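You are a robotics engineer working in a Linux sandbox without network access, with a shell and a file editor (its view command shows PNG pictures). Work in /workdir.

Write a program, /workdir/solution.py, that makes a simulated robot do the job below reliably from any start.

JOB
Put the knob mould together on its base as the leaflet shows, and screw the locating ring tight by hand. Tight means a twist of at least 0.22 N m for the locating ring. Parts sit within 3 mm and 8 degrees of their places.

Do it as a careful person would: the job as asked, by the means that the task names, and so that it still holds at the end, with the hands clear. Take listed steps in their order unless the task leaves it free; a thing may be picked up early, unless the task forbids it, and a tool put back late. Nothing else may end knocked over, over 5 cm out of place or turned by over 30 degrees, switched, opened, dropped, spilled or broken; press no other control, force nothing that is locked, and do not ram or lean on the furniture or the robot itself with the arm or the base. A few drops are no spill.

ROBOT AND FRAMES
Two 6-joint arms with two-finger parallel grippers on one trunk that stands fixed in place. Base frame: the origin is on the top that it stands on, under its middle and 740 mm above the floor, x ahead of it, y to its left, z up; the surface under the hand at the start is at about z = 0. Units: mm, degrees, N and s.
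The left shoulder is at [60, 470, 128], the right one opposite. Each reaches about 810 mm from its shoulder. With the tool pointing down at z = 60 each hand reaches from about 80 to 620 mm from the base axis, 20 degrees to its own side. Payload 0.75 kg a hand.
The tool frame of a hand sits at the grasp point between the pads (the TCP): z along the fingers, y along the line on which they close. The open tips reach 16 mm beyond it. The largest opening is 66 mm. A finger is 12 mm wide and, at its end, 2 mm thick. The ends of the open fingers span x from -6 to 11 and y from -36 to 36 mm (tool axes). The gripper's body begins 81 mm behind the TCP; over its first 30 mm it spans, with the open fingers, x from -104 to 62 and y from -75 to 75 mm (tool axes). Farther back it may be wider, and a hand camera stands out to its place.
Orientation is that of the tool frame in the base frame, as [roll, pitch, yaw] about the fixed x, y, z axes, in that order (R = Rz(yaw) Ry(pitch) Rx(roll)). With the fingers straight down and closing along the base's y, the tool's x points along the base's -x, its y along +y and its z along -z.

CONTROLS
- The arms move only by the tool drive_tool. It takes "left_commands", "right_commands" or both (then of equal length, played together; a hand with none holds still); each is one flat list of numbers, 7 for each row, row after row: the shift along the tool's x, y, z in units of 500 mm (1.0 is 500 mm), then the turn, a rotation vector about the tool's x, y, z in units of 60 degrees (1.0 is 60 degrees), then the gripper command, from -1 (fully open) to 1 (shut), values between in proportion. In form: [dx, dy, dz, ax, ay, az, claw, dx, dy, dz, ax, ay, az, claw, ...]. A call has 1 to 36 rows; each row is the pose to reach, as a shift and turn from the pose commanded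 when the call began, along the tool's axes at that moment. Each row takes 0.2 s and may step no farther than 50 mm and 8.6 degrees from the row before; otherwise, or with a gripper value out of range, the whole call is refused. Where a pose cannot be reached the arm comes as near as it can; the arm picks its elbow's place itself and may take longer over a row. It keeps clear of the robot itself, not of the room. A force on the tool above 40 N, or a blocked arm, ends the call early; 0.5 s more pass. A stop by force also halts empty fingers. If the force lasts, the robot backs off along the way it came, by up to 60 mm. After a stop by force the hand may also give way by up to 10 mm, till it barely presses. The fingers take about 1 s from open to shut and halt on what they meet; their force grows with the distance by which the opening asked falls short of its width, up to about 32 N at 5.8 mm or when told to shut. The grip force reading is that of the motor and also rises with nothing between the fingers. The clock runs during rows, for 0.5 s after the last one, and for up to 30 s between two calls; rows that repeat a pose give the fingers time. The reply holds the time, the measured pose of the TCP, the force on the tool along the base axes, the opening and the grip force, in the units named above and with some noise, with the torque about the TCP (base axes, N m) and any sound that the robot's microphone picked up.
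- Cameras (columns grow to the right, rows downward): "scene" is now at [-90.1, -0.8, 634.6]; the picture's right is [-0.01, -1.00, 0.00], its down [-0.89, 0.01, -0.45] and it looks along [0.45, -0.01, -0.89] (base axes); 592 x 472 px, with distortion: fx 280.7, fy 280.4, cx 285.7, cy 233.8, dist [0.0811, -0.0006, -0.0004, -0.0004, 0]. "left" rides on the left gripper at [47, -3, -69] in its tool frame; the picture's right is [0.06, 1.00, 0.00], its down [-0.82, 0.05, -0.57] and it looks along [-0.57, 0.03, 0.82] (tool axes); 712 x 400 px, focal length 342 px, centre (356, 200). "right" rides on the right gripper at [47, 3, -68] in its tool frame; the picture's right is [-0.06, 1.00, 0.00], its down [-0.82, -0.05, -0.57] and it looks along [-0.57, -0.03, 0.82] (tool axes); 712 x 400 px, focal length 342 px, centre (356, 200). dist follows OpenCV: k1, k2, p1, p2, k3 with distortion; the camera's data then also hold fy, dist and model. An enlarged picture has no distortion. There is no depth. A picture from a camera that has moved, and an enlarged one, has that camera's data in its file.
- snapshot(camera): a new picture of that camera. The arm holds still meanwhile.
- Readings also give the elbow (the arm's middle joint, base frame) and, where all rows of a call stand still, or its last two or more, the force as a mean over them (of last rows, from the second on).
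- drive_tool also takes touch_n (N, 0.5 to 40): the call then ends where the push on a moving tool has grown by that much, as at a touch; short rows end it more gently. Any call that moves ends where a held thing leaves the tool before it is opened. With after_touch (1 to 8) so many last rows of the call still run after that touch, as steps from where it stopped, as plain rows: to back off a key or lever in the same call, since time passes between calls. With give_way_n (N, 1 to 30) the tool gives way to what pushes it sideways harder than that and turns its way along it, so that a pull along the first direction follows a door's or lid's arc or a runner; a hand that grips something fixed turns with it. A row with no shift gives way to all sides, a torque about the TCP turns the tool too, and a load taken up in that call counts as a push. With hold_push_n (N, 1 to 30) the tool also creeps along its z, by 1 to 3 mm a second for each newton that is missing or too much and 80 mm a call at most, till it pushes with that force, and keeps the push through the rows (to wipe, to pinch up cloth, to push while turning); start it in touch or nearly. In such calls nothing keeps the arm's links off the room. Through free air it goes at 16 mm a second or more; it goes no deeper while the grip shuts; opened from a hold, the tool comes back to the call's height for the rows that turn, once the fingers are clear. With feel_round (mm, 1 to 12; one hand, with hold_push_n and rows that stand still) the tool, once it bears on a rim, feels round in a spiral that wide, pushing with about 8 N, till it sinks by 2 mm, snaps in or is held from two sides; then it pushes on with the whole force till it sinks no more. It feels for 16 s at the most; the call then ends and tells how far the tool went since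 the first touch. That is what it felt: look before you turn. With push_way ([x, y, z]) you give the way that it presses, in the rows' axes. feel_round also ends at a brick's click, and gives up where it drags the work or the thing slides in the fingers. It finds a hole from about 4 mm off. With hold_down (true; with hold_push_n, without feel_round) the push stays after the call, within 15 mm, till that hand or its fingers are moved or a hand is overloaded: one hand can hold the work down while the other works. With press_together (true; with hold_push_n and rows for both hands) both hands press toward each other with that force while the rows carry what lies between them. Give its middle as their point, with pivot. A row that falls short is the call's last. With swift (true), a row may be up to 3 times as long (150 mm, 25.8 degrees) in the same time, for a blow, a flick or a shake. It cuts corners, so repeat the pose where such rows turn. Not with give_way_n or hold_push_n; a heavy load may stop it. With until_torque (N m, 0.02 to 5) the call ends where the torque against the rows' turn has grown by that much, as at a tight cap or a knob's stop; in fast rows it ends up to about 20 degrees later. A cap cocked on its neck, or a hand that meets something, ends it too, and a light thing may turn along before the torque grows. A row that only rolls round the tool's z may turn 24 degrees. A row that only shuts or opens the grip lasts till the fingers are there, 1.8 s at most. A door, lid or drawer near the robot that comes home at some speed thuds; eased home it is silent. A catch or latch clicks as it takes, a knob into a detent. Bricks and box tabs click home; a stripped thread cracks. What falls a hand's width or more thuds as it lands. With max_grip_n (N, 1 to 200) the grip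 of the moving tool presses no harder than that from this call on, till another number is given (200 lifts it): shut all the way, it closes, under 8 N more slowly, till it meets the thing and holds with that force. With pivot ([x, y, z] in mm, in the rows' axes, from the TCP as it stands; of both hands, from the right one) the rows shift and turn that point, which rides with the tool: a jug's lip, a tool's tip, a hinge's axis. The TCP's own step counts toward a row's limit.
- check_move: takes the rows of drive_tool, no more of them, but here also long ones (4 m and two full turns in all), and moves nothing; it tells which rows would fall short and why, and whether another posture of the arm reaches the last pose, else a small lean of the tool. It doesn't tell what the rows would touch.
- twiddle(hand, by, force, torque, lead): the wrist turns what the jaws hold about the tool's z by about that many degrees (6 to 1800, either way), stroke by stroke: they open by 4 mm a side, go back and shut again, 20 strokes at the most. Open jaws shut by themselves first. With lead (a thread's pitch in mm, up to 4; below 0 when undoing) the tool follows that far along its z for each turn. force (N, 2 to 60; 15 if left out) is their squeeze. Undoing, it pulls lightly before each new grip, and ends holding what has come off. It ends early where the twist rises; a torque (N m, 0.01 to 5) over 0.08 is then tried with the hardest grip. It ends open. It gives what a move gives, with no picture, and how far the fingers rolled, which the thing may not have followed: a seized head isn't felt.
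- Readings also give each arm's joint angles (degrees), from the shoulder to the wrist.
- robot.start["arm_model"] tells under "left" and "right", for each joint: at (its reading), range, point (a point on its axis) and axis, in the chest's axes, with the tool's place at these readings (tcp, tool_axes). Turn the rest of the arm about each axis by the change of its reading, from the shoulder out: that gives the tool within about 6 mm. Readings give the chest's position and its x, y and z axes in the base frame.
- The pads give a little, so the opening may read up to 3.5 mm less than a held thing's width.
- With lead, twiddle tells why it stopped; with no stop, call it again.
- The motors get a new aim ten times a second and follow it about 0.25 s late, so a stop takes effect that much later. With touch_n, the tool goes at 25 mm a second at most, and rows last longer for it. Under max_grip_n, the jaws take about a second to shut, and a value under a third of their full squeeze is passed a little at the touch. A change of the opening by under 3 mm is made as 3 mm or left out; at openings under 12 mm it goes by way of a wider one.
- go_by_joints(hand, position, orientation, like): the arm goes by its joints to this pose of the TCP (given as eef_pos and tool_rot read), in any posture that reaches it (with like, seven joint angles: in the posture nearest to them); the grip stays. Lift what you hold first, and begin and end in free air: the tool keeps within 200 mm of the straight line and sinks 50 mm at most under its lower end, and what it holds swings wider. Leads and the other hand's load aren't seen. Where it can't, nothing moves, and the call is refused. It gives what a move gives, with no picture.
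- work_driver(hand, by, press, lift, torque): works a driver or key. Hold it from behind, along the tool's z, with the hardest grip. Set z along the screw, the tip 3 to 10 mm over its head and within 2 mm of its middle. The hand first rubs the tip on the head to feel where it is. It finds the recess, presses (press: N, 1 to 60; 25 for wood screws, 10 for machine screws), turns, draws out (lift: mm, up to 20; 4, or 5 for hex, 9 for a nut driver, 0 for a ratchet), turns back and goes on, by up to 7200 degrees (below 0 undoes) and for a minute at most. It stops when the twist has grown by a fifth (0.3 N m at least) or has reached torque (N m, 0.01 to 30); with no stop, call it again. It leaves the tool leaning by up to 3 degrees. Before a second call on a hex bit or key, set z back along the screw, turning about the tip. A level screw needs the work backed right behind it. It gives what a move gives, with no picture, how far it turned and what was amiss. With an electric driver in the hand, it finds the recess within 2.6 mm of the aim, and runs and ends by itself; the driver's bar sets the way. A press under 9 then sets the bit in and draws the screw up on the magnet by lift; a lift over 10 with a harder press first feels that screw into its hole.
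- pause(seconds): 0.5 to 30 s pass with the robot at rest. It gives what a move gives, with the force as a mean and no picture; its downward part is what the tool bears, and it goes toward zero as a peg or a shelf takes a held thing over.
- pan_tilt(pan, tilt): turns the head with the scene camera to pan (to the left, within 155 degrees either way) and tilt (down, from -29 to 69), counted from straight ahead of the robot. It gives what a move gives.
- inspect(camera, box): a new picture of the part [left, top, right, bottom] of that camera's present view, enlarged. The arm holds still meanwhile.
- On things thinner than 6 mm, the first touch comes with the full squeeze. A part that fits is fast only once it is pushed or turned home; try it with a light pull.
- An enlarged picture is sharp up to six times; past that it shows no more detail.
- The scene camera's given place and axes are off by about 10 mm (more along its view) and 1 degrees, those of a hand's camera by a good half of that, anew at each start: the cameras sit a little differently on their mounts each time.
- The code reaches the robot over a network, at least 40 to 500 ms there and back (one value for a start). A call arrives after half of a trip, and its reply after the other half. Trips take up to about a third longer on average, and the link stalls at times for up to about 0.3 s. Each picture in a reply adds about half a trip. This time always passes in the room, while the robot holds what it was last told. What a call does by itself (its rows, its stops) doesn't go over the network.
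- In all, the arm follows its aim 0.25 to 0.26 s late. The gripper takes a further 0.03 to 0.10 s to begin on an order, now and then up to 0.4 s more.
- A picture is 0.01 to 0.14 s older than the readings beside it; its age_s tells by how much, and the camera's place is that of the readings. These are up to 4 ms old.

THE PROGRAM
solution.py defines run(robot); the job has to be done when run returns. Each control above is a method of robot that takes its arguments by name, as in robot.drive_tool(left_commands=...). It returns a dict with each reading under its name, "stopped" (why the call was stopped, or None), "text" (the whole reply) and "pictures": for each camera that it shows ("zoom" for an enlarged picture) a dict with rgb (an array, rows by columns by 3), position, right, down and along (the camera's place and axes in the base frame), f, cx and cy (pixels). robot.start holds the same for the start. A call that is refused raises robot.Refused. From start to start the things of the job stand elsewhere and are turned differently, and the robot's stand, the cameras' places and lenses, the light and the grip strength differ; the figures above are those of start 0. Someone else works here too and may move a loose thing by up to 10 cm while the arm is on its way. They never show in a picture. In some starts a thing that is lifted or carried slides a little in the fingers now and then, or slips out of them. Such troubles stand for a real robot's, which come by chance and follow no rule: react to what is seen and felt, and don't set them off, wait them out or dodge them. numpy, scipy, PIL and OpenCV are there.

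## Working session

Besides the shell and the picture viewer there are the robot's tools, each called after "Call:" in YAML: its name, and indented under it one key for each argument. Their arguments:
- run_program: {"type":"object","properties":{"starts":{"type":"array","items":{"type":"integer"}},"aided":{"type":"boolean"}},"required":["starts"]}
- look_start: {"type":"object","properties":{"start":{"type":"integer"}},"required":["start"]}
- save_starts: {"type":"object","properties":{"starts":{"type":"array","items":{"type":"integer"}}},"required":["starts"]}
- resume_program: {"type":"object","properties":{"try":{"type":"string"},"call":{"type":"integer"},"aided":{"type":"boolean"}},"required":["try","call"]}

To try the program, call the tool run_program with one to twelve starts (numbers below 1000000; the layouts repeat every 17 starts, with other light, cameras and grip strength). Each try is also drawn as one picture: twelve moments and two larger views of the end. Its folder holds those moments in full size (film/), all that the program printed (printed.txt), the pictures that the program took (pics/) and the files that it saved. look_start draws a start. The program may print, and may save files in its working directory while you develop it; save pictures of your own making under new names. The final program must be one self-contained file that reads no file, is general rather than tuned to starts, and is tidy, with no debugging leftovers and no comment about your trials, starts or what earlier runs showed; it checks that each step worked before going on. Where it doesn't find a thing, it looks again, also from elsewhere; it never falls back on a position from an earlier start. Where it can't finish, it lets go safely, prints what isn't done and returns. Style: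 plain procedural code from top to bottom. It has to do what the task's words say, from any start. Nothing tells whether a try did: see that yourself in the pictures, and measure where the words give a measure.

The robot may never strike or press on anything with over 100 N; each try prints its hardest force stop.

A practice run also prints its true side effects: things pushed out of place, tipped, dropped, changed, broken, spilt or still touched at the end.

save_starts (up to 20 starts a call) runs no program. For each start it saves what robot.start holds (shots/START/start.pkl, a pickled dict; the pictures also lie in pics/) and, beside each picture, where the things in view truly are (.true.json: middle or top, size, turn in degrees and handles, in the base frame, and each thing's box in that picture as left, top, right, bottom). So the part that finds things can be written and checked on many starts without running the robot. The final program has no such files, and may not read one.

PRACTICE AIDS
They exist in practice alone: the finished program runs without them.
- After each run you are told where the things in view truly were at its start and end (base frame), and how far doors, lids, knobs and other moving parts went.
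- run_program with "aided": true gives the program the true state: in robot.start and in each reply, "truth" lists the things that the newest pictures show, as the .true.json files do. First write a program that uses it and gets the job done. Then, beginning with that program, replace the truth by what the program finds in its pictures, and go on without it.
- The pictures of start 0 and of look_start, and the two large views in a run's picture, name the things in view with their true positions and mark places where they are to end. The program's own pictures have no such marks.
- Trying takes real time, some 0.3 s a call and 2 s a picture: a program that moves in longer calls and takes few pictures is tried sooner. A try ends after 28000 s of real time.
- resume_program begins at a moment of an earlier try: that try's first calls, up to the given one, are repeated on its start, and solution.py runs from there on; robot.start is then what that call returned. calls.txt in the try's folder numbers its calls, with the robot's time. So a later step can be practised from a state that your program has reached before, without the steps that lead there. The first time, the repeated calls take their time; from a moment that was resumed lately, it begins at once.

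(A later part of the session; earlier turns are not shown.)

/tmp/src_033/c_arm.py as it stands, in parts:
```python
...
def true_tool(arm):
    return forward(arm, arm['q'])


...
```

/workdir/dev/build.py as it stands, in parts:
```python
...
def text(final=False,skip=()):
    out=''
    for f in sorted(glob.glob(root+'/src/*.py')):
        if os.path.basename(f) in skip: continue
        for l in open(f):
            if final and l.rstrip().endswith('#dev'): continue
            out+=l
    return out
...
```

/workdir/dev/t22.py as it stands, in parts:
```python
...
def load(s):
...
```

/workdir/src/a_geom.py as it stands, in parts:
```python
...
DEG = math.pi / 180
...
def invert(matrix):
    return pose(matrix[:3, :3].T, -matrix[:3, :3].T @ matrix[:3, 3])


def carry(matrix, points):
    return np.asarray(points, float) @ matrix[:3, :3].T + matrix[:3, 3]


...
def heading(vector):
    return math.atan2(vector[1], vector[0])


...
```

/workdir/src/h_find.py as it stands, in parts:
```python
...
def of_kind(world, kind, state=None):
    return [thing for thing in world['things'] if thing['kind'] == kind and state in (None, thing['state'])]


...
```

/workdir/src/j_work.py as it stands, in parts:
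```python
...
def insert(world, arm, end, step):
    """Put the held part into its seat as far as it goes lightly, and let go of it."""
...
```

View /tmp/m.jpg

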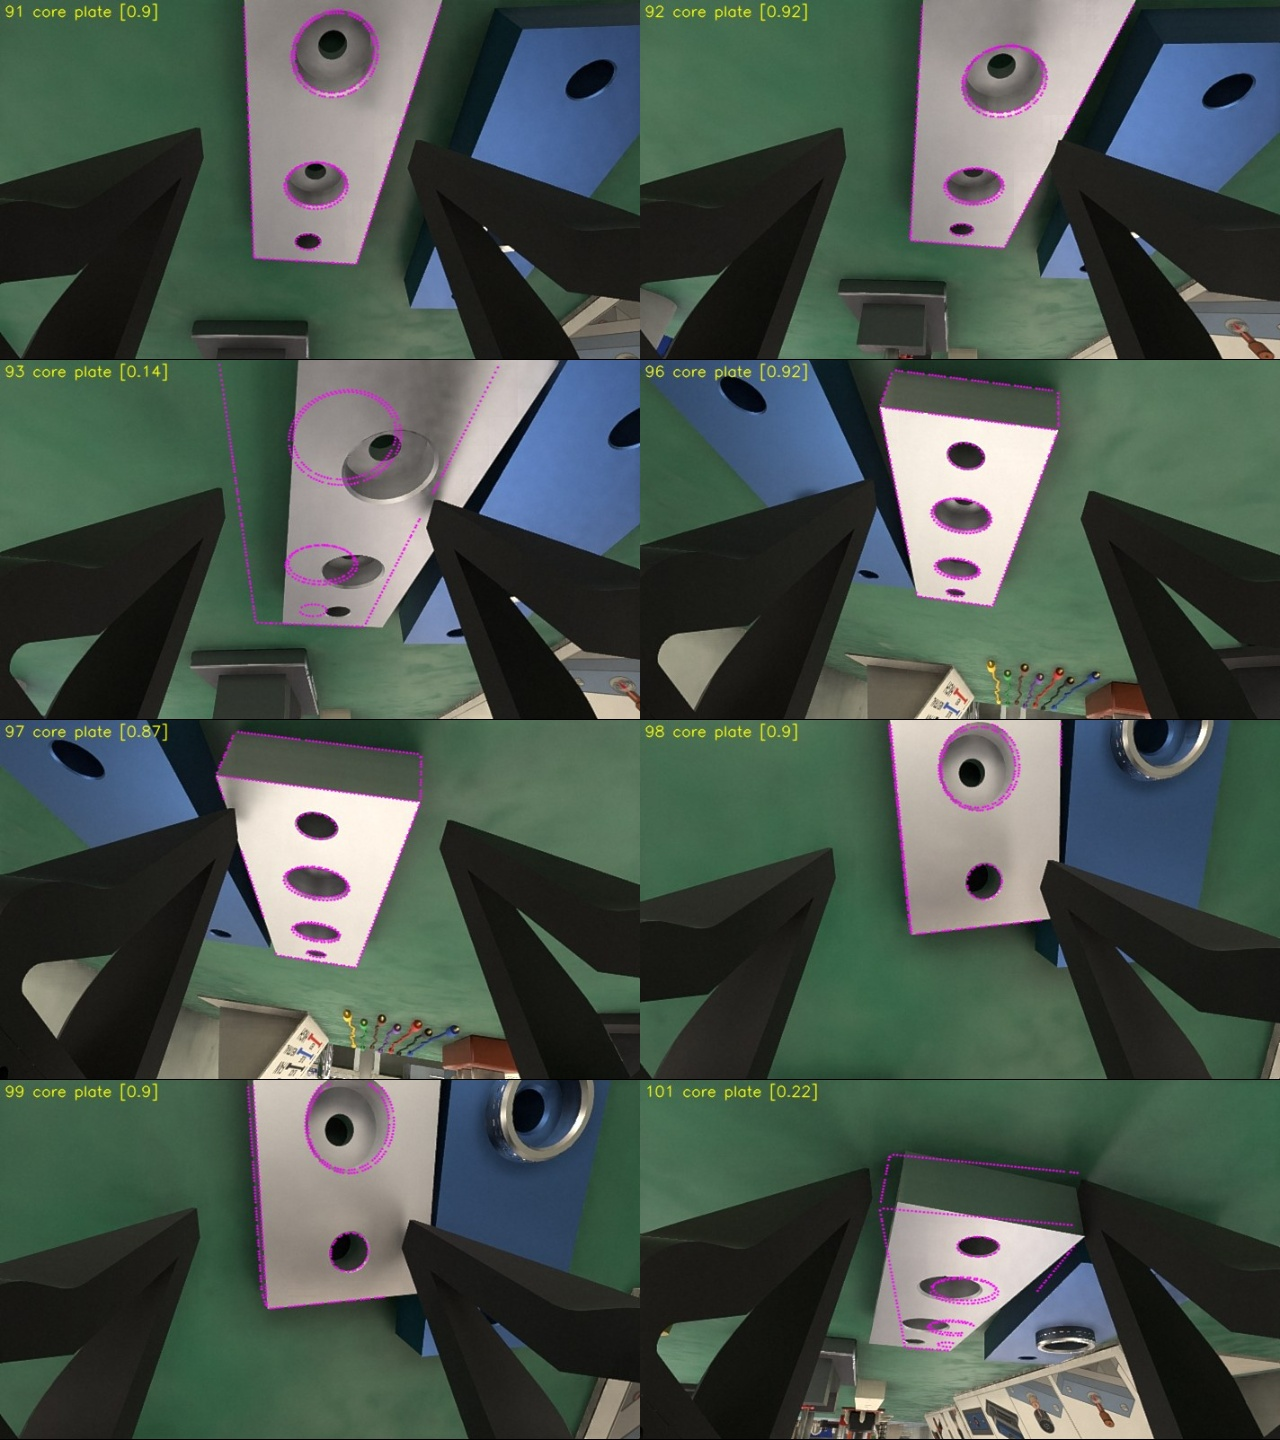

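```bash
cd /workdir && cat > dev/t40.py <<'E'
import sys,pickle
sys.path.insert(0,'/workdir/dev')
import build
exec(build.text()+open('/workdir/dev/hooks.py').read())
np.set_printoptions(precision=1,suppress=True,linewidth=170)
for f in sys.argv[1:]:
    k,w=pickle.load(open(f,'rb'))
    arm=w['arms']['left'];t=of_kind(w,'core plate')[0];c=of_kind(w,'cavity plate')[0]
    T=true_tool(arm);print(f,'q',arm['q']/DEG,'width',arm['width'],'force',arm['force'],'plate',t['pose'][:3,3],heading(t['pose'][:,0])/DEG,'cav',c['pose'][:3,3])
    print(' tips in plate',carry(invert(t['pose'])@T,[(4.5,33,16),(4.5,-33,16)]).round(1).tolist(),'z',(invert(t['pose'])@T)[:3,2].round(2),'y',(invert(t['pose'])@T)[:3,1].round(3))
    print(' lead',(arm['lead']/DEG).round(2).tolist())
E
python dev/t40.py runs/034_start59/w_07_step*.pkl runs/034_start59/w_07_trouble_13*.pkl runs/034_start59/w_07_trouble_14*.pkl runs/034_start59/w_07_trouble_1503.pkl; cat src/c_arm.py
```

```text
runs/034_start59/w_07_step_1324.pkl q [-45.2 -36.5  42.8 -40.4  82.7  88.1] width 17.8 force -0.1 plate [337.1 244.5   1.4] 174.1511437663248 cav [418.8 197.7   1.6]
 tips in plate [[-71.5, 277.5, 105.8], [-16.4, 241.4, 108.6]] z [ 0.4  0.5 -0.8] y [-0.8  0.5 -0. ]
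 lead [[-0.3, -0.09, 0.23, -0.05, 0.01, -0.56], [0.0, 1.78, 0.26, -0.29, -0.07, 0.06]]
runs/034_start59/w_07_trouble_1346.pkl q [-34.6 -70.4 108.  -11.5  47.3  69. ] width 64.8 force 4.6 plate [338.  244.5   1.2] 174.20425622784262 cav [418.8 197.7   1.6]
 tips in plate [[-34.7, 1.2, 18.7], [31.3, 0.9, 18.2]] z [-0.   0.2 -1. ] y [-1.  0.  0.]
 lead [[-0.3, -0.09, 0.23, -0.05, 0.01, -0.56], [0.0, 1.78, 0.26, -0.29, -0.07, 0.06]]
runs/034_start59/w_07_trouble_1376.pkl q [-28.8 -69.6 109.1 -26.7  45.   86.4] width 64.3 force 26.3 plate [348.  237.2   1.3] 173.08954382812342 cav [418.8 197.7   1.6]
 tips in plate [[-35.5, 0.8, 18.9], [30.5, 0.8, 18.3]] z [-0.   0.3 -0.9] y [-1.  0.  0.]
 lead [[-0.28, 0.12, 0.43, 0.1, -0.15, -0.39], [-0.01, 1.99, 0.26, -0.29, -0.03, 0.03]]
runs/034_start59/w_07_trouble_1433.pkl q [ -56.8  -47.2   75.1   22.3   77.4 -151.3] width 65.0 force 5.2 plate [363.2 218.2  -0.2] 173.67873858413512 cav [418.8 197.7   1.6]
 tips in plate [[30.6, 63.9, 10.7], [-34.6, 62.8, 20.9]] z [-0.1 -0.4 -0.9] y [ 1.   0.  -0.2]
 lead [[-0.28, 0.02, 0.54, -0.93, -0.35, 0.75], [0.79, 2.82, 0.74, -0.37, -0.16, 0.66]]
runs/034_start59/w_07_trouble_1469.pkl q [-53.2 -44.4  69.1  16.9  79.1  24.2] width 65.3 force 4.8 plate [371.5 215.8   1. ] -173.85752635300074 cav [418.8 197.7   1.6]
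 tips in plate [[-29.3, 59.9, 20.2], [36.2, 59.7, 11.9]] z [-0.1 -0.3 -0.9] y [-1.   0.   0.1]
 lead [[-0.05, 0.41, 0.89, -0.53, -0.49, 0.73], [1.22, 3.16, 0.74, -0.47, -0.52, 0.56]]
runs/034_start59/w_07_trouble_1503.pkl q [-19.1 -69.8 114.8 -35.9  40.2  89. ] width 64.5 force 6.7 plate [369.5 206.9   0.4] 179.16297863749892 cav [418.8 197.7   1.6]
 tips in plate [[-28.9, -79.3, 3.1], [36.2, -68.7, 5.2]] z [-0.   0.4 -0.9] y [-1.  -0.2 -0. ]
 lead [[-0.11, 0.62, 1.13, -0.28, -0.37, 0.73], [1.22, 2.76, 0.62, -0.47, -0.72, 0.16]]

# ---------------------------------------------------------------- arm kinematics
# Joints: waist, shoulder, elbow, forearm roll, wrist pitch, wrist roll.

JOINT_LOW = np.array([-150, -165, 16, -110, 14, -165]) * DEG
JOINT_HIGH = np.array([150, -12, 150, 110, 121, 165]) * DEG


def frames(arm, q):
    """The frames at the elbow, the wrist and the tool."""
    elbow = shift(*arm['shoulder']) @ turn(2, q[0]) @ turn(1, q[1]) @ shift(arm['upper']) @ turn(1, q[2])
    wrist = elbow @ turn(0, q[3]) @ shift(arm['fore']) @ turn(1, q[4])
    return elbow, wrist, wrist @ turn(0, q[5]) @ shift(arm['hand']) @ turn(1, math.pi / 2)


def forward(arm, q):
    return frames(arm, q)[2]


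def inverse(arm, tool):
    """Joints for a tool pose; out of reach, the arm comes out stretched toward it."""
    wrist = tool[:3, 3] - arm['hand'] * tool[:3, 2] - arm['shoulder']
    upper, fore = arm['upper'], arm['fore']
    elbow = math.acos(min(1.0, max(-1.0, (wrist @ wrist - upper ** 2 - fore ** 2) / (2 * upper * fore))))
    shoulder = -math.atan2(wrist[2], math.hypot(wrist[0], wrist[1])) \
        - math.atan2(fore * math.sin(elbow), upper + fore * math.cos(elbow))
    rest = (turn(2, heading(wrist)) @ turn(1, shoulder + elbow)).T @ tool @ turn(1, -math.pi / 2)
    return np.array([heading(wrist), shoulder, elbow, math.atan2(rest[1, 0], -rest[2, 0]),
                     math.acos(min(1.0, max(-1.0, rest[0, 0]))), math.atan2(rest[0, 1], rest[0, 2])])


def joint_room(q):
    """How far the joints are from their limits; below zero they are beyond."""
    return float(min((q - JOINT_LOW).min(), (JOINT_HIGH - q).min()))


def weight_load(arm, q):
    """The share of the arm's own weight that bends each joint, about 1 on a level shoulder."""
    elbow, wrist, tool = frames(arm, q)
    out = np.array([math.cos(q[0]), math.sin(q[0]), 0.0])
    hand = 0.8 * (carry(tool, (-10, 0, -100)) - wrist[:3, 3])
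    fore = hand + 1.3 * (wrist[:3, 3] - elbow[:3, 3])
    upper = fore + 2.2 * (elbow[:3, 3] - arm['shoulder'])
    moment = np.cross(UP, hand)
    return np.array([0, upper @ out, fore @ out, moment @ elbow[:3, 0], moment @ wrist[:3, 1], 0]) / 1000


def joint_error(arm, q):
    """True joints minus read joints."""
    return arm['offset'] + arm['give'] * weight_load(arm, q)


def true_tool(arm):
    return forward(arm, arm['q'])


def held_pose(arm):
    return arm['sway'] @ true_tool(arm) @ arm['grip']


def other_arm(world, arm):
    return world['arms']['right' if arm['side'] > 0 else 'left']


def reported_camera(picture):
    left, _, right = np.linalg.svd(np.c_[picture['right'], picture['down'], picture['along']])
    return pose(left @ right, picture['position'])


def reported_tool(reply, name):
    return pose(Rotation.from_euler('xyz', reply[name + '_tool_rot'], degrees=True).as_matrix(),
                reply[name + '_eef_pos'])


def take_readings(world, reply):
    for name, arm in world['arms'].items():
        arm['read'] = inverse(arm, reported_tool(reply, name))
        arm['q'] = arm['read'] + joint_error(arm, arm['read'])
        arm['width'] = reply[name + '_width']
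        arm['force'], arm['twist'] = reply[name + '_ft_force'][2], reply[name + '_ft_torque'][2]
    world['clock'] = reply['clock']  #dev


def new_arm(start, name):
    model = start['arm_model'][name]
    points = np.array(model['point'])
    picture = start['pictures'][name]
    mount = invert(reported_tool(start, name)) @ reported_camera(picture)
    return {'name': name, 'side': 1 if name == 'left' else -1,
            'shoulder': points[1] + start['chest position'],
            'upper': norm(points[3] - points[1]), 'fore': norm(points[5] - points[3]),
            'hand': norm(np.array(model['tcp']) - points[5]),
            'lens': {'f': picture['f'], 'centre': np.array([picture['cx'], picture['cy']]),
                     'size': np.array(picture['rgb'].shape[1::-1])},
            'offset': np.zeros(6), 'give': np.zeros(6), 'mount': mount,
            'lead': np.zeros((2, 6)), 'aim': None, 'claw': -1.0, 'held': None, 'sway': np.eye(4), 'scans': 0}
```

```bash
cd /workdir && cat > dev/t41.py <<'E'
import sys,pickle,glob
import numpy as np
np.set_printoptions(precision=1,suppress=True,linewidth=190)
for run in sys.argv[1:]:
  for d in sorted(glob.glob(f'runs/{run}_start*')):
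    L={'left':[],'right':[]}
    for f in sorted(glob.glob(d+'/w_*_step_*.pkl')):
        k,w=pickle.load(open(f,'rb'))
        for n in L: L[n].append(np.degrees(w['arms'][n]['lead']))
    for n in L:
        a=np.array(L[n]);print(d[-7:],n[0],'sh+',a[:,1,1],'max',abs(a).max((0,1)))
E
python dev/t41.py 031 034 | cut -c1-150
```

```text
start51 l sh+ [ 0.   0.1  0.1  0.1  0.1  0.1  0.1  0.1  0.1 -0.  -0.   0.1  0.   0. ] max [0.2 0.1 0.5 0.2 0.3 0.5]
start51 r sh+ [ 0.   0.   0.2 -0.  -0.1  0.1  0.1 -0.1 -0.1 -0.1 -0.1 -0.1 -0.1  0.1] max [0.2 0.2 0.3 0.7 0.4 0.9]
start54 l sh+ [ 0.  -0.  -0.  -0.  -0.  -0.  -0.  -0.  -0.1 -0.1  0.1 -0.2 -0.2 -0.2] max [0.2 0.2 0.4 0.2 0.2 0.2]
start54 r sh+ [ 0.   0.  -0.  -0.1  0.2 -0.1 -0.1 -0.1 -0.1 -0.1 -0.2 -0.2 -0.  -0.1] max [0.1 0.2 0.2 0.4 0.2 0.5]
start55 l sh+ [ 0.  -0.2 -0.2 -0.2 -0.2 -0.2 -0.2 -0.2 -0.2  0.2  0.2 -0.  -0.1] max [0.1 0.2 0.5 0.2 0.3 0.1]
start55 r sh+ [ 0.   0.   0.  -0.1 -0.2 -0.3 -0.1 -0.3 -0.3 -0.2 -0.1 -0.1 -0. ] max [0.1 0.3 0.4 0.3 0.4 0.4]
start57 l sh+ [ 0.   0.  -0.1 -0.  -0.1 -0.  -0.2 -0.2 -0.  -0.2 -0.1 -0.1 -0.1 -0.3] max [0.1 0.3 0.3 0.3 0.3 0.3]
start57 r sh+ [0. 0. 0. 0. 0. 0. 0. 0. 0. 0. 0. 0. 0. 0.] max [0. 0. 0. 0. 0. 0.]
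start58 l sh+ [ 0.  -0.2 -0.2 -0.2 -0.2  0.   0.   0.   0.  -0.2 -0.2  0.1 -0.1 -0.1] max [0.1 0.3 0.3 0.2 0.3 0.4]
start58 r sh+ [ 0.   0.  -0.   0.1 -0.1 -0.1 -0.1 -0.  -0.   0.2  0.1  0.1 -0.   0.2] max [0.2 0.2 0.3 0.4 0.2 0.5]
start59 l sh+ [ 0.  -0.  -0.  -0.  -0.  -0.  -0.  -0.  -0.2 -0.1 -0.1  0.1  0.1  0.1] max [0.  0.2 0.2 0.3 0.2 0.3]
start59 r sh+ [ 0.   0.  -0.   0.   0.   0.1  0.   0.1  0.1  0.1 -0.1 -0.1 -0.2 -0. ] max [0.1 0.3 0.2 0.4 0.3 0.5]
start60 l sh+ [0.  0.2 0.2 0.2 0.2 0.2 0.2 0.2 0.1 0.1 0.1 0.  0.  0. ] max [0.1 0.6 0.2 0.3 0.2 0.3]
start60 r sh+ [ 0.   0.  -0.2 -0.1 -0.2 -0.1  0.  -0.  -0.  -0.  -0.1 -0.1 -0.2 -0.2] max [0.1 0.2 0.2 0.3 0.3 0.6]
start61 l sh+ [ 0.  -0.2 -0.2 -0.2 -0.2 -0.2 -0.2 -0.2 -0.1 -0.   0.1  0.  -0.   0.1] max [0.1 0.3 0.3 0.2 0.2 0.2]
start61 r sh+ [ 0.   0.  -0.1 -0.1 -0.  -0.1 -0.  -0.  -0.  -0.1 -0.  -0.  -0.  -0. ] max [0.2 0.1 0.2 0.4 0.2 0.9]
start62 l sh+ [0.  0.4 0.4 0.4 0.1 0.1 0.1 0.1 0.2 0.  0.1 0.2 0.1 0.1] max [0.3 0.4 0.4 0.3 0.4 0.4]
start62 r sh+ [ 0.   0.   0.1 -0.2 -0.2 -0.1  0.1  0.2  0.2  0.1 -0.1 -0.1 -0.2 -0.2] max [0.1 0.3 0.2 0.3 0.4 0.4]
start64 l sh+ [ 0.  -0.1 -0.1 -0.1 -0.1 -0.1 -0.1 -0.1  0.1  0.1  0.  -0.  -0.1 -0.1] max [0.1 0.2 0.3 0.2 0.3 0.2]
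start64 r sh+ [ 0.   0.   0.1  0.1  0.   0.  -0.1 -0.1 -0.1  0.2 -0.1 -0.1 -0.2 -0. ] max [0.4 0.2 0.3 0.4 0.3 0.7]
start66 l sh+ [ 0.   0.1  0.1  0.1  0.   0.   0.   0.   0.2  0.  -0.1  0.   0.   0. ] max [0.2 0.2 0.3 0.3 0.4 0.5]
start66 r sh+ [ 0.   0.   0.  -0.  -0.  -0.1  0.1 -0.1 -0.1 -0.1  0.1  0.1 -0.2 -0. ] max [0.2 0.2 0.2 0.6 0.2 0.6]
start67 l sh+ [ 0.   0.1  0.1  0.1  0.   0.   0.   0.  -0.   0.   0.1 -0.  -0.1 -0.1] max [0.1 0.2 0.3 0.4 0.2 0.6]
start67 r sh+ [ 0.   0.  -0.   0.1  0.1  0.2  0.2  0.1  0.1 -0.  -0.  -0.   0.   0.1] max [0.3 0.3 0.3 0.4 0.3 0.5]
start51 l sh+ [ 0.   0.2 -0.1 -0.1 -0.1 -0.1 -0.1 -0.1 -0.1 -0.4 -0.4 -0.1 -0.1] max [0.2 0.4 0.4 0.3 0.2 0.6]
start51 r sh+ [ 0.   0.   0.2 -0.2 -0.   0.1  0.1  0.   0.   0.   0.1  0.1 -0.1] max [0.3 0.2 0.3 0.4 0.3 0.4]
start54 l sh+ [ 0.  -0.1 -0.1  0.   0.   0.   0.   0.   0.1 -0.1 -0.1  0.2 -0.1 -0.1] max [0.2 0.3 0.4 0.2 0.5 0.3]
start54 r sh+ [ 0.   0.  -0.2  1.   0.3  0.  -0.  -0.2 -0.2 -0.2 -0.  -0.  -0.1 -0.2] max [0.2 1.  0.5 0.7 0.2 0.5]
start55 l sh+ [ 0.   0.2  0.   0.   0.   0.   0.   0.  -0.  -0.  -0.  -0.1 -0.1 -0.1] max [0.1 0.2 0.3 0.2 0.4 0.3]
start55 r sh+ [ 0.   0.   0.1  0.  -0.1 -0.2  0.1 -0.2 -0.2 -0.   0.   0.  -0.1 -0. ] max [0.2 0.2 0.5 0.4 0.3 0.9]
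start57 l sh+ [ 0.   0.   0.1 -0.1 -0.1 -0.2 -0.1 -0.2 -0.1 -0.1 -0.   0.  -0.2 -0.1] max [0.1 0.2 0.2 0.2 0.2 0.3]
start57 r sh+ [ 0.   0.   0.   0.   0.   0.   0.   0.   0.   0.  -0.1 -0.1 -0.1 -0.1] max [0.1 0.1 0.1 0.3 0.1 0.4]
start58 l sh+ [0.  0.1 0.1 0.1 0.1 0.1 0.1 0.1 0.1 0.  0.  0.1 0.1 0.1] max [0.4 0.2 0.1 0.3 0.2 0.4]
start58 r sh+ [ 0.   0.   0.  -0.1 -0.  -0.  -0.2 -0.  -0.  -0.1 -0.1 -0.1 -0.1 -0.1] max [0.2 0.2 0.3 0.4 0.3 0.3]
start59 l sh+ [ 0.  -0.  -0.   1.8  1.8  1.8  1.8  1.8] max [0.3 1.8 0.3 0.3 0.1 0.6]
start59 r sh+ [0. 0. 0. 0. 0. 0. 0. 0.] max [0.2 0.1 0.2 0.5 0.2 0.4]
start60 l sh+ [ 0.   0.1  0.1  0.1  0.1  0.1  0.1  0.1  0.1  0.1  0.1 -0.  -0.1 -0.1] max [0.1 0.2 0.2 0.2 0.2 0.5]
start60 r sh+ [ 0.   0.  -0.1 -0.1 -0.1  0.2 -0.  -0.1 -0.1 -0.2 -0.2 -0.2 -0.   0. ] max [0.1 0.2 0.2 0.3 0.3 0.6]
start61 l sh+ [ 0.  -0.  -0.  -0.  -0.  -0.  -0.  -0.   0.  -0.1  0.  -0.1  0. ] max [0.1 0.1 0.2 0.2 0.2 0.4]
start61 r sh+ [ 0.   0.  -0.1 -0.1 -0.1 -0.  -0.2 -0.1 -0.1 -0.1 -0.2 -0.2 -0.1] max [0.2 0.2 0.4 0.3 0.2 0.3]
```

```bash
cd /workdir && cat src/f_see.py src/h_find.py
```

```text
# ---------------------------------------------------------------- taking pictures and calibrating the arms

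def as_view(world, arm, picture):
    other = other_arm(world, arm)
    view = {'arm': arm, 'rgb': picture['rgb'], 'f': picture['f'], 'read': arm['read'], 'width': arm['width'],
            'centre': np.array([picture['cx'], picture['cy']]) - 0.5,
            'blockers': arm_solids(other, other['q'], other['width']) + world['tall']}
    return place_view(view)


def place_view(view):
    """Work out where the camera stood, and which parts of its picture the robot left clear."""
    arm = view['arm']
    view['camera'] = forward(arm, view['read'] + joint_error(arm, view['read'])) @ arm['mount']
    rows, columns = np.mgrid[2:view['rgb'].shape[0] + 2:4, 2:view['rgb'].shape[1] + 2:4]
    ways = rays(view, np.c_[columns.ravel(), rows.ravel()])
    covered = hidden(placed(invert(arm['mount']), finger_solids(round(view['width']), 1.0)), np.zeros(3), ways * 200)
    view['clear'] = cv2.erode((~covered).reshape(rows.shape).astype(np.uint8), np.ones((3, 3))) > 0
    return view


def snap(world, arm, centre=None, span=None):
    """A picture of the hand's camera; with a centre and a span (mm), enlarged to show about that much."""
    if span is None:
        return as_view(world, arm, world['robot'].snapshot(camera=arm['name'])['pictures'][arm['name']])
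    whole = arm['lens']
    near = carry(invert(true_tool(arm) @ arm['mount']), centre)
    half = whole['size'] / 2 * np.clip(span * whole['f'] / max(near[2], 30) / whole['size'][1], 1 / 6, 0.9)
    middle = np.clip(project(whole, near), half, whole['size'] - half)
    reply = world['robot'].inspect(camera=arm['name'], box=[int(edge) for edge in (*middle - half, *middle + half)])
    return as_view(world, arm, reply['pictures']['zoom'])


def fit_mount(arm, views):
    """Find the camera's true place on the hand from the fingers, which stay dark in all pictures.
    Returns whether they were made out."""
    rgb = np.minimum(np.sort([view['rgb'] for view in views], 0)[-2], 110)
    view = {'rgb': rgb, 'f': views[0]['f'], 'centre': views[0]['centre'], 'clear': views[0]['clear'] | True,
            'blockers': []}
    models = [finger_model(views[0]['width'])]
    for scale, reaches in ((1, (12, 8, 4, 2)), (0.4, (4, 2)), (0.2, (4, 2, 1.5))):
        def layout(x):
            return [arm['mount'] @ from_vector(x * scale * np.array([6, 6, 7, 0.04, 0.04, 0.04]))], [np.eye(4)]
        fit = refine([view], models, layout, search([view], models, layout, np.zeros(6), range(6), tries=6000),
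                     reaches=reaches)
        arm['mount'] = layout(fit['x'])[0][0]
    return fit['support'][0] > 0.7


def swayed(camera, about, x, reach, angle):
    """A camera's pose, shifted and turned about a point by x times reach (mm) and angle."""
    return shift(*about) @ from_vector(x * np.repeat([reach, angle], 3)) @ shift(*-np.array(about)) @ camera


def fit_camera(view, models, places, reach, angle):
    """Correct a view's camera on things whose places are known."""
    def layout(x):
        return [swayed(view['camera'], places[0][:3, 3], x, reach, angle)], places
    x = search([view], models, layout, np.zeros(6), range(6), tries=4000 if reach > 3 else 1000)
    fit = refine([view], models, layout, x, (8, 4, 2.5, 1.5) if reach > 3 else (3, 2, 1.5))
    fit['camera'] = layout(fit['x'])[0][0]
    fit['spread'] = np.sqrt(np.diag(fit['covariance'])) * np.repeat([reach, angle], 3)
    return fit


def calibrate(world):
    """Find the joints' errors and the base's place from all sights of the base so far."""
    arms = list(world['arms'].values())
    start = world['base']['pose']

    def misses(x):
        for k, arm in enumerate(arms):
            arm['offset'] = x[12 * k:12 * k + 6] * 2.5 * DEG
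            arm['give'] = x[12 * k + 6:12 * k + 12] * DEG
        world['base']['pose'] = shift(*x[24:26] * 50) @ start @ turn(2, x[26] * 0.2)
        rows = [x]
        for sight in world['sights']:
            arm = sight['arm']
            camera = forward(arm, sight['read'] + joint_error(arm, sight['read'])) @ arm['mount']
            miss = to_vector(invert(world['base']['pose']) @ camera @ sight['base'])
            sight['miss'] = miss  #dev
            rows.append(miss / np.hypot(sight['spread'], np.repeat([0.6, 0.15 * DEG], 3)))
        return np.concatenate(rows)

    x = np.r_[np.concatenate([np.r_[arm['offset'] / 2.5, arm['give']] for arm in arms]) / DEG, 0, 0, 0]
    x = least_squares(misses, x, max_nfev=4).x
    misses(least_squares(misses, x, loss='soft_l1', f_scale=2, max_nfev=8).x)
    for arm in arms:
        arm['q'] = arm['read'] + joint_error(arm, arm['read'])


def note_sight(world, view, fit, base):
    world['sights'].append({'arm': view['arm'], 'read': view['read'], 'base': invert(fit['camera']) @ base,
                            'spread': fit['spread']})


# ---------------------------------------------------------------- finding things on the table

CELL, CORNER, GRID = 2.0, np.array([-60.0, -680.0]), (390, 710)


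def colours(view):
    """Per pixel: green over red, green over blue and brightness, in logarithms, less those of the table."""
    if 'colours' not in view:
        red, green, blue = np.log(cv2.GaussianBlur(view['rgb'].astype(np.float32), (0, 0), 0.8) + 8).transpose(2, 0, 1)
        tones = np.dstack([green - red, green - blue, (red + green + blue) / 3])
        table = tones[(tones[..., 0] > 0.2) & (tones[..., 1] > 0.05)]
        view['colours'] = np.float16(tones - (np.median(table[::7], 0) if len(table) > 2000 else (0.43, 0.25, 4.5)))
    return np.float32(view['colours'])


def table_in_sight(view):
    """Which pixels of a view show the table nearby, or something low on it."""
    if 'table' not in view:
        rows, columns = np.indices(view['clear'].shape) * 4 + 2
        pixels = np.c_[columns.ravel(), rows.ravel()]
        points, eye = on_level(view, pixels, 10.0), view['camera'][:3, 3]
        shown = (carry(invert(view['camera']), points)[:, 2] < 2.3 * eye[2]) & view['clear'].ravel()
        shown[shown] = ~hidden(view['blockers'], eye, points[shown])
        view['table'] = cv2.resize(np.uint8(shown.reshape(rows.shape)), view['rgb'].shape[1::-1])
    return view['table']


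def from_above(view, image, height):
    """A view's image as it lies on a level plane, and which cells of that plane the view shows."""
    lens = np.array([[view['f'], 0, view['centre'][0]], [0, view['f'], view['centre'][1]], [0, 0, 1]])
    cells = np.array([[0, CELL, CORNER[0]], [CELL, 0, CORNER[1]], [0, 0, height], [0, 0, 1]])
    flat, shown = (cv2.warpPerspective(np.float32(layer), lens @ invert(view['camera'])[:3] @ cells, GRID[::-1],
                                       flags=cv2.WARP_INVERSE_MAP | cv2.INTER_LINEAR) for layer in (image, table_in_sight(view)))
    return flat, shown > 0.99


def table_map(views, height):
    """The table from above: how many views show each cell, in how many it is bare, and its colour if not."""
    shown, bare, colour = np.zeros(GRID), np.zeros(GRID), np.zeros(GRID + (3,))
    for view in views:
        tones, seen = from_above(view, colours(view), height)
        plain = np.hypot(tones[..., 0], tones[..., 1]) < 0.27
        shown += seen
        bare += seen & plain
        colour += tones * (seen & ~plain)[..., None]
    return shown, bare, colour / np.maximum(shown - bare, 1)[..., None]


def patches(mask, colour):
    """The connected patches of a mask of the table, each with its middle, size, turn and colour."""
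    mask = cv2.morphologyEx(mask.astype(np.uint8), cv2.MORPH_OPEN, np.ones((2, 2)))
    count, labels, stats, _ = cv2.connectedComponentsWithStats(mask)
    found = []
    for label in np.flatnonzero(stats[1:, 4] >= 12) + 1:
        cells = np.argwhere(labels == label)
        middle, size, angle = cv2.minAreaRect((cells * CELL + CORNER).astype(np.float32))
        found.append({'middle': np.array(middle), 'length': max(size) + CELL, 'width': min(size) + CELL,
                      'yaw': (angle + 90 * (size[1] > size[0])) * DEG, 'area': len(cells) * CELL ** 2,
                      'colour': np.median(colour[labels == label], 0), 'cells': cells * CELL + CORNER})
    return found


def matches(signal, pattern, yaws, count, apart):
    """The places on the table where a pattern of weighted rectangles (x0, x1, y0, y1) fits a signal best."""
    reach = int(max(math.hypot(max(-x0, x1), max(-y0, y1)) for (x0, x1, y0, y1), _ in pattern) / CELL) + 1
    across, along = np.mgrid[-reach:reach + 1, -reach:reach + 1] * CELL
    best, best_yaw = np.full(GRID, -9.0), np.zeros(GRID)
    for yaw in yaws:
        x, y = across * math.cos(yaw) + along * math.sin(yaw), along * math.cos(yaw) - across * math.sin(yaw)
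        areas = [((x >= x0) & (x < x1) & (y >= y0) & (y < y1), weight) for (x0, x1, y0, y1), weight in pattern]
        kernel = sum(area * weight / area.sum() for area, weight in areas)
        score = cv2.filter2D(np.float32(signal), -1, np.float32(kernel), borderType=cv2.BORDER_CONSTANT)
        best, best_yaw = np.maximum(best, score), np.where(score > best, yaw, best_yaw)
    found = []
    for _ in range(count):
        cell = np.unravel_index(best.argmax(), GRID)
        found.append((best[cell], shift(*np.array(cell) * CELL + CORNER) @ turn(2, best_yaw[cell])))
        cv2.circle(best, (int(cell[1]), int(cell[0])), int(apart / CELL), -9.0, -1)
    return found


def bare_round(view, camera, model, place):
    """The share of the table just round a model that a view shows to be bare."""
    corners = np.array(model['solids'])[:, 1, :, :2].reshape(-1, 2)
    (x0, y0), (x1, y1) = corners.min(0) - 6, corners.max(0) + 6
    points = carry(place, np.vstack([segment(*line) for line in loop(x0, x1, y0, y1, 0)])[::3, :3])
    pixels = project(view, carry(invert(camera), points[~hidden(placed(place, model['solids']), camera[:3, 3], points)]))
    columns, rows = pixels[inside(view, pixels)].astype(int).T
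    tones = colours(view)[rows, columns][view['clear'][rows // 4, columns // 4]]
    return (np.hypot(tones[:, 0], tones[:, 1]) < 0.27).sum() / max(len(tones), 0.25 * len(points))


def shows_base(view, fit, place):
    return fit['support'][0] > 0.55 and fit['borne'].sum() > 110 and bare_round(view, fit['camera'], BASE, place) > 0.8


def base_guesses(view):
    """Where a view has the base, going by its grey patches of about that size."""
    shown, bare, colour = table_map([view], 14.0)
    for patch in patches((shown > 0) & (bare == 0) & (abs(colour[..., 2]) < 0.8), colour):
        if 9000 < patch['area'] < 32000 and patch['length'] > 130 and 70 < patch['width'] < 140:
            missing = max(0.0, 100 - patch['length'] / 2) // 15 * 15
            for slip in {missing, -missing}:
                place = shift(*patch['middle']) @ turn(2, patch['yaw'] + math.pi / 2) @ shift(y=slip)
                fit = fit_camera(view, [BASE], [place], 9, 3 * DEG)
                fit = fit_camera(dict(view, camera=fit['camera']), [BASE], [place], 4, 2 * DEG)
                if shows_base(view, fit, place):
                    yield {'view': view, 'fit': fit, 'place': place,
                           'pose': view['camera'] @ invert(fit['camera']) @ place}


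def find_base(world, views):
    """Find the base in pictures of arms that are not calibrated yet. Returns whether it was found."""
    guesses = [guess for view in views for guess in base_guesses(view)]

    def near(one):
        return [other for other in guesses if norm(one['pose'][:3, 3] - other['pose'][:3, 3]) < 70]
    if not guesses:
        return False
    best = max(guesses, key=lambda one: sum(other['fit']['borne'].sum() for other in near(one)))
    yaw = (heading(best['pose'][:, 0]) + math.pi / 2) % math.pi - math.pi / 2
    world['base'] = {'pose': shift(*best['pose'][:2, 3]) @ turn(2, yaw)}
    for guess in near(best):
        flip = math.pi * (guess['pose'][:3, 0] @ world['base']['pose'][:3, 0] < 0)
        note_sight(world, guess['view'], guess['fit'], guess['place'] @ turn(2, flip))
    calibrate(world)
    return True


def sight_base(world, view):
    """Add a view of the bare base to the calibration, if it shows it."""
    place = world['base']['pose']
    known = sum(sight['arm'] is view['arm'] for sight in world['sights'])
    fit = {'camera': place_view(view)['camera']}
    for reach in (20, 8, 4)[min(known, 2):]:
        fit = fit_camera(dict(view, camera=fit['camera']), [BASE], [place], reach, min(reach / 4, 3) * DEG)
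    if shows_base(view, fit, place):
        world['sights'] = [sight for sight in world['sights'] if sight['read'] is not view['read']]
        note_sight(world, view, fit, place)
        calibrate(world)


# ---------------------------------------------------------------- the first look round

# Camera x, y (toward the arm's own side), azimuth and pitch.
SCAN = [(250, 300, 0, -15), (250, 200, 0, 3), (250, 200, 0, 20), (280, 140, 0, -10), (160, 150, 0, -15),
        (160, 260, -90, -10), (110, 250, -90, -15), (330, 300, -90, -10), (330, 280, 70, 0), (280, 480, 0, -15)]


def wake(robot):
    start = robot.start
    arms = {name: new_arm(start, name) for name in ('left', 'right')}
    world = {'robot': robot, 'arms': arms, 'sights': [], 'things': [], 'tall': robot_solids(arms),
             'unknown': [box(150, 600, -650, 650, 0, 72)]}
    take_readings(world, start)
    for name, arm in sorted(arms.items(), key=lambda item: -item[1]['side'] * true_tool(item[1])[1, 3]):
        arm['home'] = inverse(arm, shift(230, 360 * arm['side'], 310) @ tool_axes(-30 * DEG * arm['side'], 0))
        go_home(world, arm)
    return world


def scan(world, arm):
    """Pictures of the arm's side of the table, taken from other places each time."""
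    views, (ahead, aside, swing) = [], ((0, 0, 0), (35, 45, 20), (-25, 60, -25))[arm['scans'] % 3]
    arm['scans'] += 1
    set_jaws(world, arm, WIDE_OPEN)
    for x, y, azimuth, pitch in SCAN:
        axes = tool_axes((azimuth + swing) * arm['side'] * DEG, pitch * DEG)
        q = inverse(arm, shift(x + ahead, (y + aside) * arm['side'], 380) @ axes @ shift(-47, 0, 69))
        if joint_room(q) > 0:
            glide(world, arm, [q])
            views.append(snap(world, arm))
    glide(world, arm, [arm['home']])
    return views


def tall_things(world, views):
    """The leaflets, which slope back from a long straight foot, and the big things of the neighbours."""
    shown, bare, colour = table_map(views, 2.0)
    taken = (shown > 0) & (bare <= 0.25 * shown)
    signal = np.where(shown > 0, taken * 2.0 - 1, 0.3)
    pattern = [((0, 70, -210, 210), 0.5), ((-14, 0, -210, 210), -0.3), ((0, 40, 210, 240), -0.1), ((0, 40, -240, -210), -0.1)]
    solids = []
    for score, place in matches(signal, pattern, np.arange(-24, 25, 2) * DEG, 3, 380):
        if score > 0.55 and place[0, 3] > 300:
            solids += placed(place, [LEAFLET])
    cells = np.dstack([*(np.indices(GRID) * CELL + CORNER[:, None, None])])
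    aside = (abs(cells[..., 1] - world['base']['pose'][1, 3]) > 570) & (cells[..., 0] > 185)
    for patch in patches(cv2.morphologyEx(np.uint8(taken & aside), cv2.MORPH_OPEN, np.ones((15, 15))), colour):
        (x0, y0), (x1, y1) = patch['cells'].min(0), patch['cells'].max(0)
        if patch['area'] > 3000 and clearance([post(*patch['middle'], 2, 0, 5)], solids + world['tall']) > 0:
            solids.append(box(x0, x1, y0, y1, 0, 270))
    return solids


def calibration_views(world, arm):
    """Look at the base in postures like those of the work, or from farther off if it is out of reach."""
    target = carry(world['base']['pose'], (0, 0, 20))
    for swing, pitch, distance, row in ((0, 10, 300, 200), (55, 5, 260, 130), (0, 35, 270, 170), (-55, 20, 260, 130),
                                        (90, -5, 240, 90), (25, -10, 230, 200), (-25, 45, 300, 120), (-90, 0, 240, 90)):
        azimuth = radial(arm, target) + swing * DEG * arm['side']
        options = [viewpoint(arm, target, azimuth, pitch * DEG, distance, row)] + [
            viewpoint(arm, target, (azimuth + radial(arm, target)) / 2, (pitch / 2 + lean) * DEG, distance + 2 * lean, row + 60)
            for lean in (25, 40)]
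        if any(go_look(world, arm, q) for q in options):
            view = snap(world, arm)
            sight_base(world, view)
            yield view
    park(world, arm)


def look_round(world):
    views = []
    for _ in range(3):
        for arm in world['arms'].values():
            views += scan(world, arm)
        sighted = [fit_mount(arm, [view for view in views if view['arm'] is arm]) for arm in world['arms'].values()]
        if all(sighted) and find_base(world, [place_view(view) for view in views]):
            break
    else:
        raise Trouble('the base is not to be seen')
    world['base'].update(kind='base', model=BASE, state='fitted')
    world['things'].append(world['base'])
    for view in views:
        sight_base(world, view)
    leaflets = tall_things(world, [place_view(view) for view in views])
    world['tall'] += leaflets
    for view in views:
        view['blockers'] += leaflets
    for arm in world['arms'].values():
        views += calibration_views(world, arm)
    return [place_view(view) for view in views]


def likeness(view, part):
    """How much each pixel has the colour of a part."""
    return np.exp(-(((colours(view) - np.float32(part['colour'])) / np.float32(part['spread'])) ** 2).sum(2))


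def likeness_map(views, part):
    total, shown = np.zeros(GRID), np.zeros(GRID)
    for view in views:
        flat, seen = from_above(view, likeness(view, part), part['top'][2])
        total, shown = total + flat * seen, shown + seen
    return total / np.maximum(shown, 1)


def candidates(world, views, kind):
    """Where the views show something with the colour and the size of a part, the likeliest first."""
    part = PARTS[kind]
    x, y = np.array(part['top'][:2]) / 2
    pattern = [((-x, x, -y, y), 1.0), ((x + 4, x + 14, -y, y), -0.3), ((-x - 14, -x - 4, -y, y), -0.3),
               ((-x, x, y + 4, y + 14), -0.3), ((-x, x, -y - 14, -y - 4), -0.3)]
    yaws = np.arange(0, 180, 4) * DEG if y > x else [0.0]
    return [(score, place) for score, place in matches(likeness_map(views, part), pattern, yaws, 8, x + y / 2 + 8)
            if score > 0.12 and abs(place[1, 3] - world['base']['pose'][1, 3]) < 600
            and clearance(placed(place, [box(-x / 2, x / 2, -y / 2, y / 2, 2, 10)]), obstacles(world)) > 0]


def fit_alone(view, thing, frame, spread):
    """Fit a thing to one view; spread is how far it may have shifted and turned in that frame."""
    def layout(x):
        return [view['camera']], [frame @ from_vector(x * spread) @ invert(frame) @ thing['pose']]
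    x = search([view], [thing['model']], layout, np.zeros(6), range(6))
    fit = refine([view], [thing['model']], layout, x, (6, 4, 2.5, 1.5))
    fit['pose'] = layout(fit['x'])[1][0]
    return fit


def borne_out(fit, thing):
    """Whether a picture shows enough of the edges of a part. Coils and reflections break up its outline."""
    least = 0.45 if thing['fallen'] else 0.5 if thing['kind'] == 'spring' else 0.6
    return fit['support'][0] > least and fit['borne'][:, 0].sum() > 30


def share(fit):
    return fit['borne'].sum() / max(fit['sought'].sum(), 100)


def aligned(view, fixed, thing):
    """A view with its camera corrected on things that are fixed, which that thing may partly hide."""
    rest = dict(view, camera=view['arm']['sway'] @ view['camera'],
                blockers=view['blockers'] + placed(thing['pose'], thing['model']['solids']))
    models, places = [other['model'] for other in fixed], [other['pose'] for other in fixed]
    fit = fit_camera(rest, models, places, 2.5, 0.6 * DEG)
    if share(fit) < 0.55:
        wider = fit_camera(rest, models, places, 7, 1.2 * DEG)
        fit = wider if share(wider) > share(fit) + 0.1 else fit
    return dict(view, camera=fit['camera'])


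def fit_held(views, fixed, thing, frame, spread):
    """Measure how a held thing lies over fixed ones, from the holding hand's view and the watching hand's.
    Returns its pose, or None if the views do not bear it out."""
    models, places = [other['model'] for other in [thing] + fixed], [other['pose'] for other in fixed]
    sways = [views[0]['arm']['sway'], aligned(views[1], fixed, thing)['camera'] @ invert(views[1]['camera'])]

    def layout(x):
        moved = [swayed(sway, frame[:3, 3], x[6 * k + 6:6 * k + 12], 1.5, 0.4 * DEG) for k, sway in enumerate(sways)]
        place = moved[0] @ frame @ from_vector(x[:6] * spread) @ invert(frame) @ thing['pose']
        return [sway @ view['camera'] for sway, view in zip(moved, views)], [place] + places

    x = np.r_[fit_alone(views[0], thing, frame, spread)['x'], np.zeros(12)]
    fit = refine(views, models, layout, search(views, models, layout, x, [0, 2, 4, 6, 7, 8, 9, 10, 11]), (6, 4, 2.5, 1.5))
    cameras, poses = layout(fit['x'])
    show(views, cameras, models, poses, thing['kind'], fit)  #dev
    if not borne_out(fit, thing) or fit['borne'][1].sum() < 0.5 * max(fit['sought'][1].sum(), 100):
        return None
    for view, camera in zip(views, cameras):
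        view['arm']['sway'] = camera @ invert(view['camera'])
    return poses[0]


def middle(thing):
    return carry(thing['pose'], (0, 0, PARTS[thing['kind']]['top'][2] * 0.6))


def extent(thing):
    return max(PARTS[thing['kind']]['top']) + 10


def locate(world, view, thing, doubt):
    """Refine the pose of a loose thing from one view. Returns whether the view shows it."""
    view = dict(view, blockers=view['blockers'] + thing_solids(world, [thing]))
    tilt = (2 if thing['fallen'] else 0.5) * DEG
    spread = np.array([doubt, doubt, 1.5, tilt, tilt, doubt / 80 * (thing['kind'] not in ROUND or thing['fallen'])])
    fit = fit_alone(view, thing, shift(*middle(thing)), spread)
    show([view], [view['camera']], [thing['model']], [fit['pose']], thing['kind'], fit)  #dev
    if borne_out(fit, thing):
        thing['pose'] = fit['pose']
    return borne_out(fit, thing)


def look_at(world, point, span, distance=250, swings=(0, 35, -35, 70, -70)):
    """Views of a point, from one side after another; enlarged if a span is given."""
    for arm in sorted(world['arms'].values(), key=lambda arm: norm(point - arm['shoulder'])):
        for swing in swings:
            for pitch in (15, -5, 35, -22):
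                q = viewpoint(arm, point, radial(arm, point) + swing * DEG, pitch * DEG, distance, 110)
                eye = (forward(arm, q) @ arm['mount'])[:3, 3]
                if joint_room(q) > 0 and not hidden(world['tall'] + arm['foot'], eye, point[None]).any():
                    park(world, other_arm(world, arm))
                    if go_look(world, arm, q):
                        if span is None:
                            set_jaws(world, arm, WIDE_OPEN)
                        yield snap(world, arm, point, span)
                        break


def examine(world, thing, doubt=7.0, looks=2):
    """Look closely at where a loose thing is thought to be. Returns whether it is there."""
    views = look_at(world, middle(thing), extent(thing) + 5 * doubt, 200 + extent(thing) / 2)
    return any(locate(world, view, thing, doubt) for view in itertools.islice(views, looks))


def new_thing(kind, place):
    """A part that has fallen over is taken by its thickest piece, and with less room for the fingers."""
    model, fallen = PARTS[kind]['model'], not upright(place)
    girth = 2 * model['radius'] if fallen else PARTS[kind]['hold'][0]
    return {'kind': kind, 'model': model, 'pose': place, 'home': place, 'state': 'loose', 'tried': [],
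            'fallen': fallen, 'girth': girth, 'opening': min(66, girth + (12 if fallen else 20))}


def of_kind(world, kind, state=None):
    return [thing for thing in world['things'] if thing['kind'] == kind and state in (None, thing['state'])]


def find_parts(world, views, kind):
    for _, place in candidates(world, views, kind)[:4]:
        thing = new_thing(kind, place)
        if len(of_kind(world, kind)) < PARTS[kind]['count'] and examine(world, thing) \
                and all(norm(middle(thing) - middle(other)) > 12 for other in of_kind(world, kind)):
            world['things'].append(thing)


def find_rods(world, rack):
    """See which holes of the rack hold pins and which pillars."""
    for hole in RACK_HOLES[:2] + RACK_HOLES[:1:-1]:
        place = rack['pose'] @ hole
        rods = [new_thing(kind, place) for kind in ('guide pillar', 'ejector pin') if len(of_kind(world, kind)) < PARTS[kind]['count']]
        if rods and all(norm((thing['pose'] - place)[:3, 3]) > 20 for thing in world['things'] if thing['kind'] in RODS):
            for view in itertools.islice(look_at(world, carry(place, (0, 0, 42)), 75, 200), 2):
                found = next((thing for doubt in (2, 6) for thing in rods if locate(world, view, thing, doubt)), None)
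                if found:
                    world['things'].append(found)
                    break


def survey(world):
    views = look_round(world)
    for kind in PARTS:
        if 'colour' in PARTS[kind]:
            find_parts(world, views, kind)
    for rack in of_kind(world, 'rack'):
        find_rods(world, rack)
    world['unknown'] = []
```

```bash
cd /workdir && for r in 019 026 031 034; do for d in runs/${r}_start*; do [ -f $d/out.txt ] && awk -v d=$d '/DROPPED/{dr=1} /^STEP/{s=$2} /Trying again|trouble:/{ if(($0 ~ /not between the fingers|has slid|not where it was/) && !dr) print d, s, substr($0,1,70); if ($0 ~ /not between/) dr=0 } /left the|leaves the|slipped/{print d,s,substr($0,1,120)}' $d/out.txt; done; done | sed 's/runs\///; s/Trying again: the//' | uniq -c | head -70
```

```text
      1 019_start17 0    >> stopped in row 12 (left hand): the held thing left the tool; the commanded pose is now the measured one
      1 019_start17 0  ejector plate is not between the fingers.
      1 019_start28 11  sprue bush is not where it was.
      1 019_start31 0    >> stopped in row 14 (left hand): the held thing left the tool; the commanded pose is now the measured one
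      1 019_start31 0  ejector plate is not between the fingers.
      1 019_start32 10  cavity plate is not where it was.
      1 026_start34 3  spring is not where it was.
      1 026_start35 0  ejector plate is not where it was.
      1 026_start36 4  spring is not where it was.
      1 026_start48 0  ejector plate is not where it was.
      1 026_start49 6  guide pillar is not where it was.
      1 031_start51 0  ejector plate is not where it was.
      1 031_start55 4  spring is not where it was.
      1 031_start55 12    >> stopped in row 25 (right hand): the held thing left the tool; the commanded pose is now the measured one
      1 031_start55 12  locating ring is not between the fingers.
      7 031_start55 12  locating ring is not where it was.
      1 031_start57 12  locating ring is not where it was.
      4 034_start54 2  ejector pin is not where it was.
      1 034_start54 5  guide pillar is not where it was.
      1 034_start54 7  core plate is not where it was.
      1 034_start54 11    >> stopped in row 5 (right hand): the held thing left the tool; the commanded pose is now the measured one
      1 034_start55 4  spring is not where it was.
      1 034_start55 8    >> stopped in row 11 (left hand): the held thing left the tool; the commanded pose is now the measured one
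      1 034_start55 8  core insert is not between the fingers.
      4 034_start57 2  ejector pin is not where it was.
      1 034_start57 12    >> stopped in row 15 (left hand): the held thing left the tool; the commanded pose is now the measured one
      1 034_start57 12  locating ring is not between the fingers.
      1 034_start57 12    >> stopped in row 11 (left hand): the held thing left the tool; the commanded pose is now the measured one
      1 034_start57 12  locating ring is not between the fingers.
      1 034_start58 4  spring is not where it was.
      1 034_start59 2  ejector pin has slid in the fingers.
      1 034_start59 7  core plate is not where it was.
      2 034_start61 2  ejector pin is not where it was.
```

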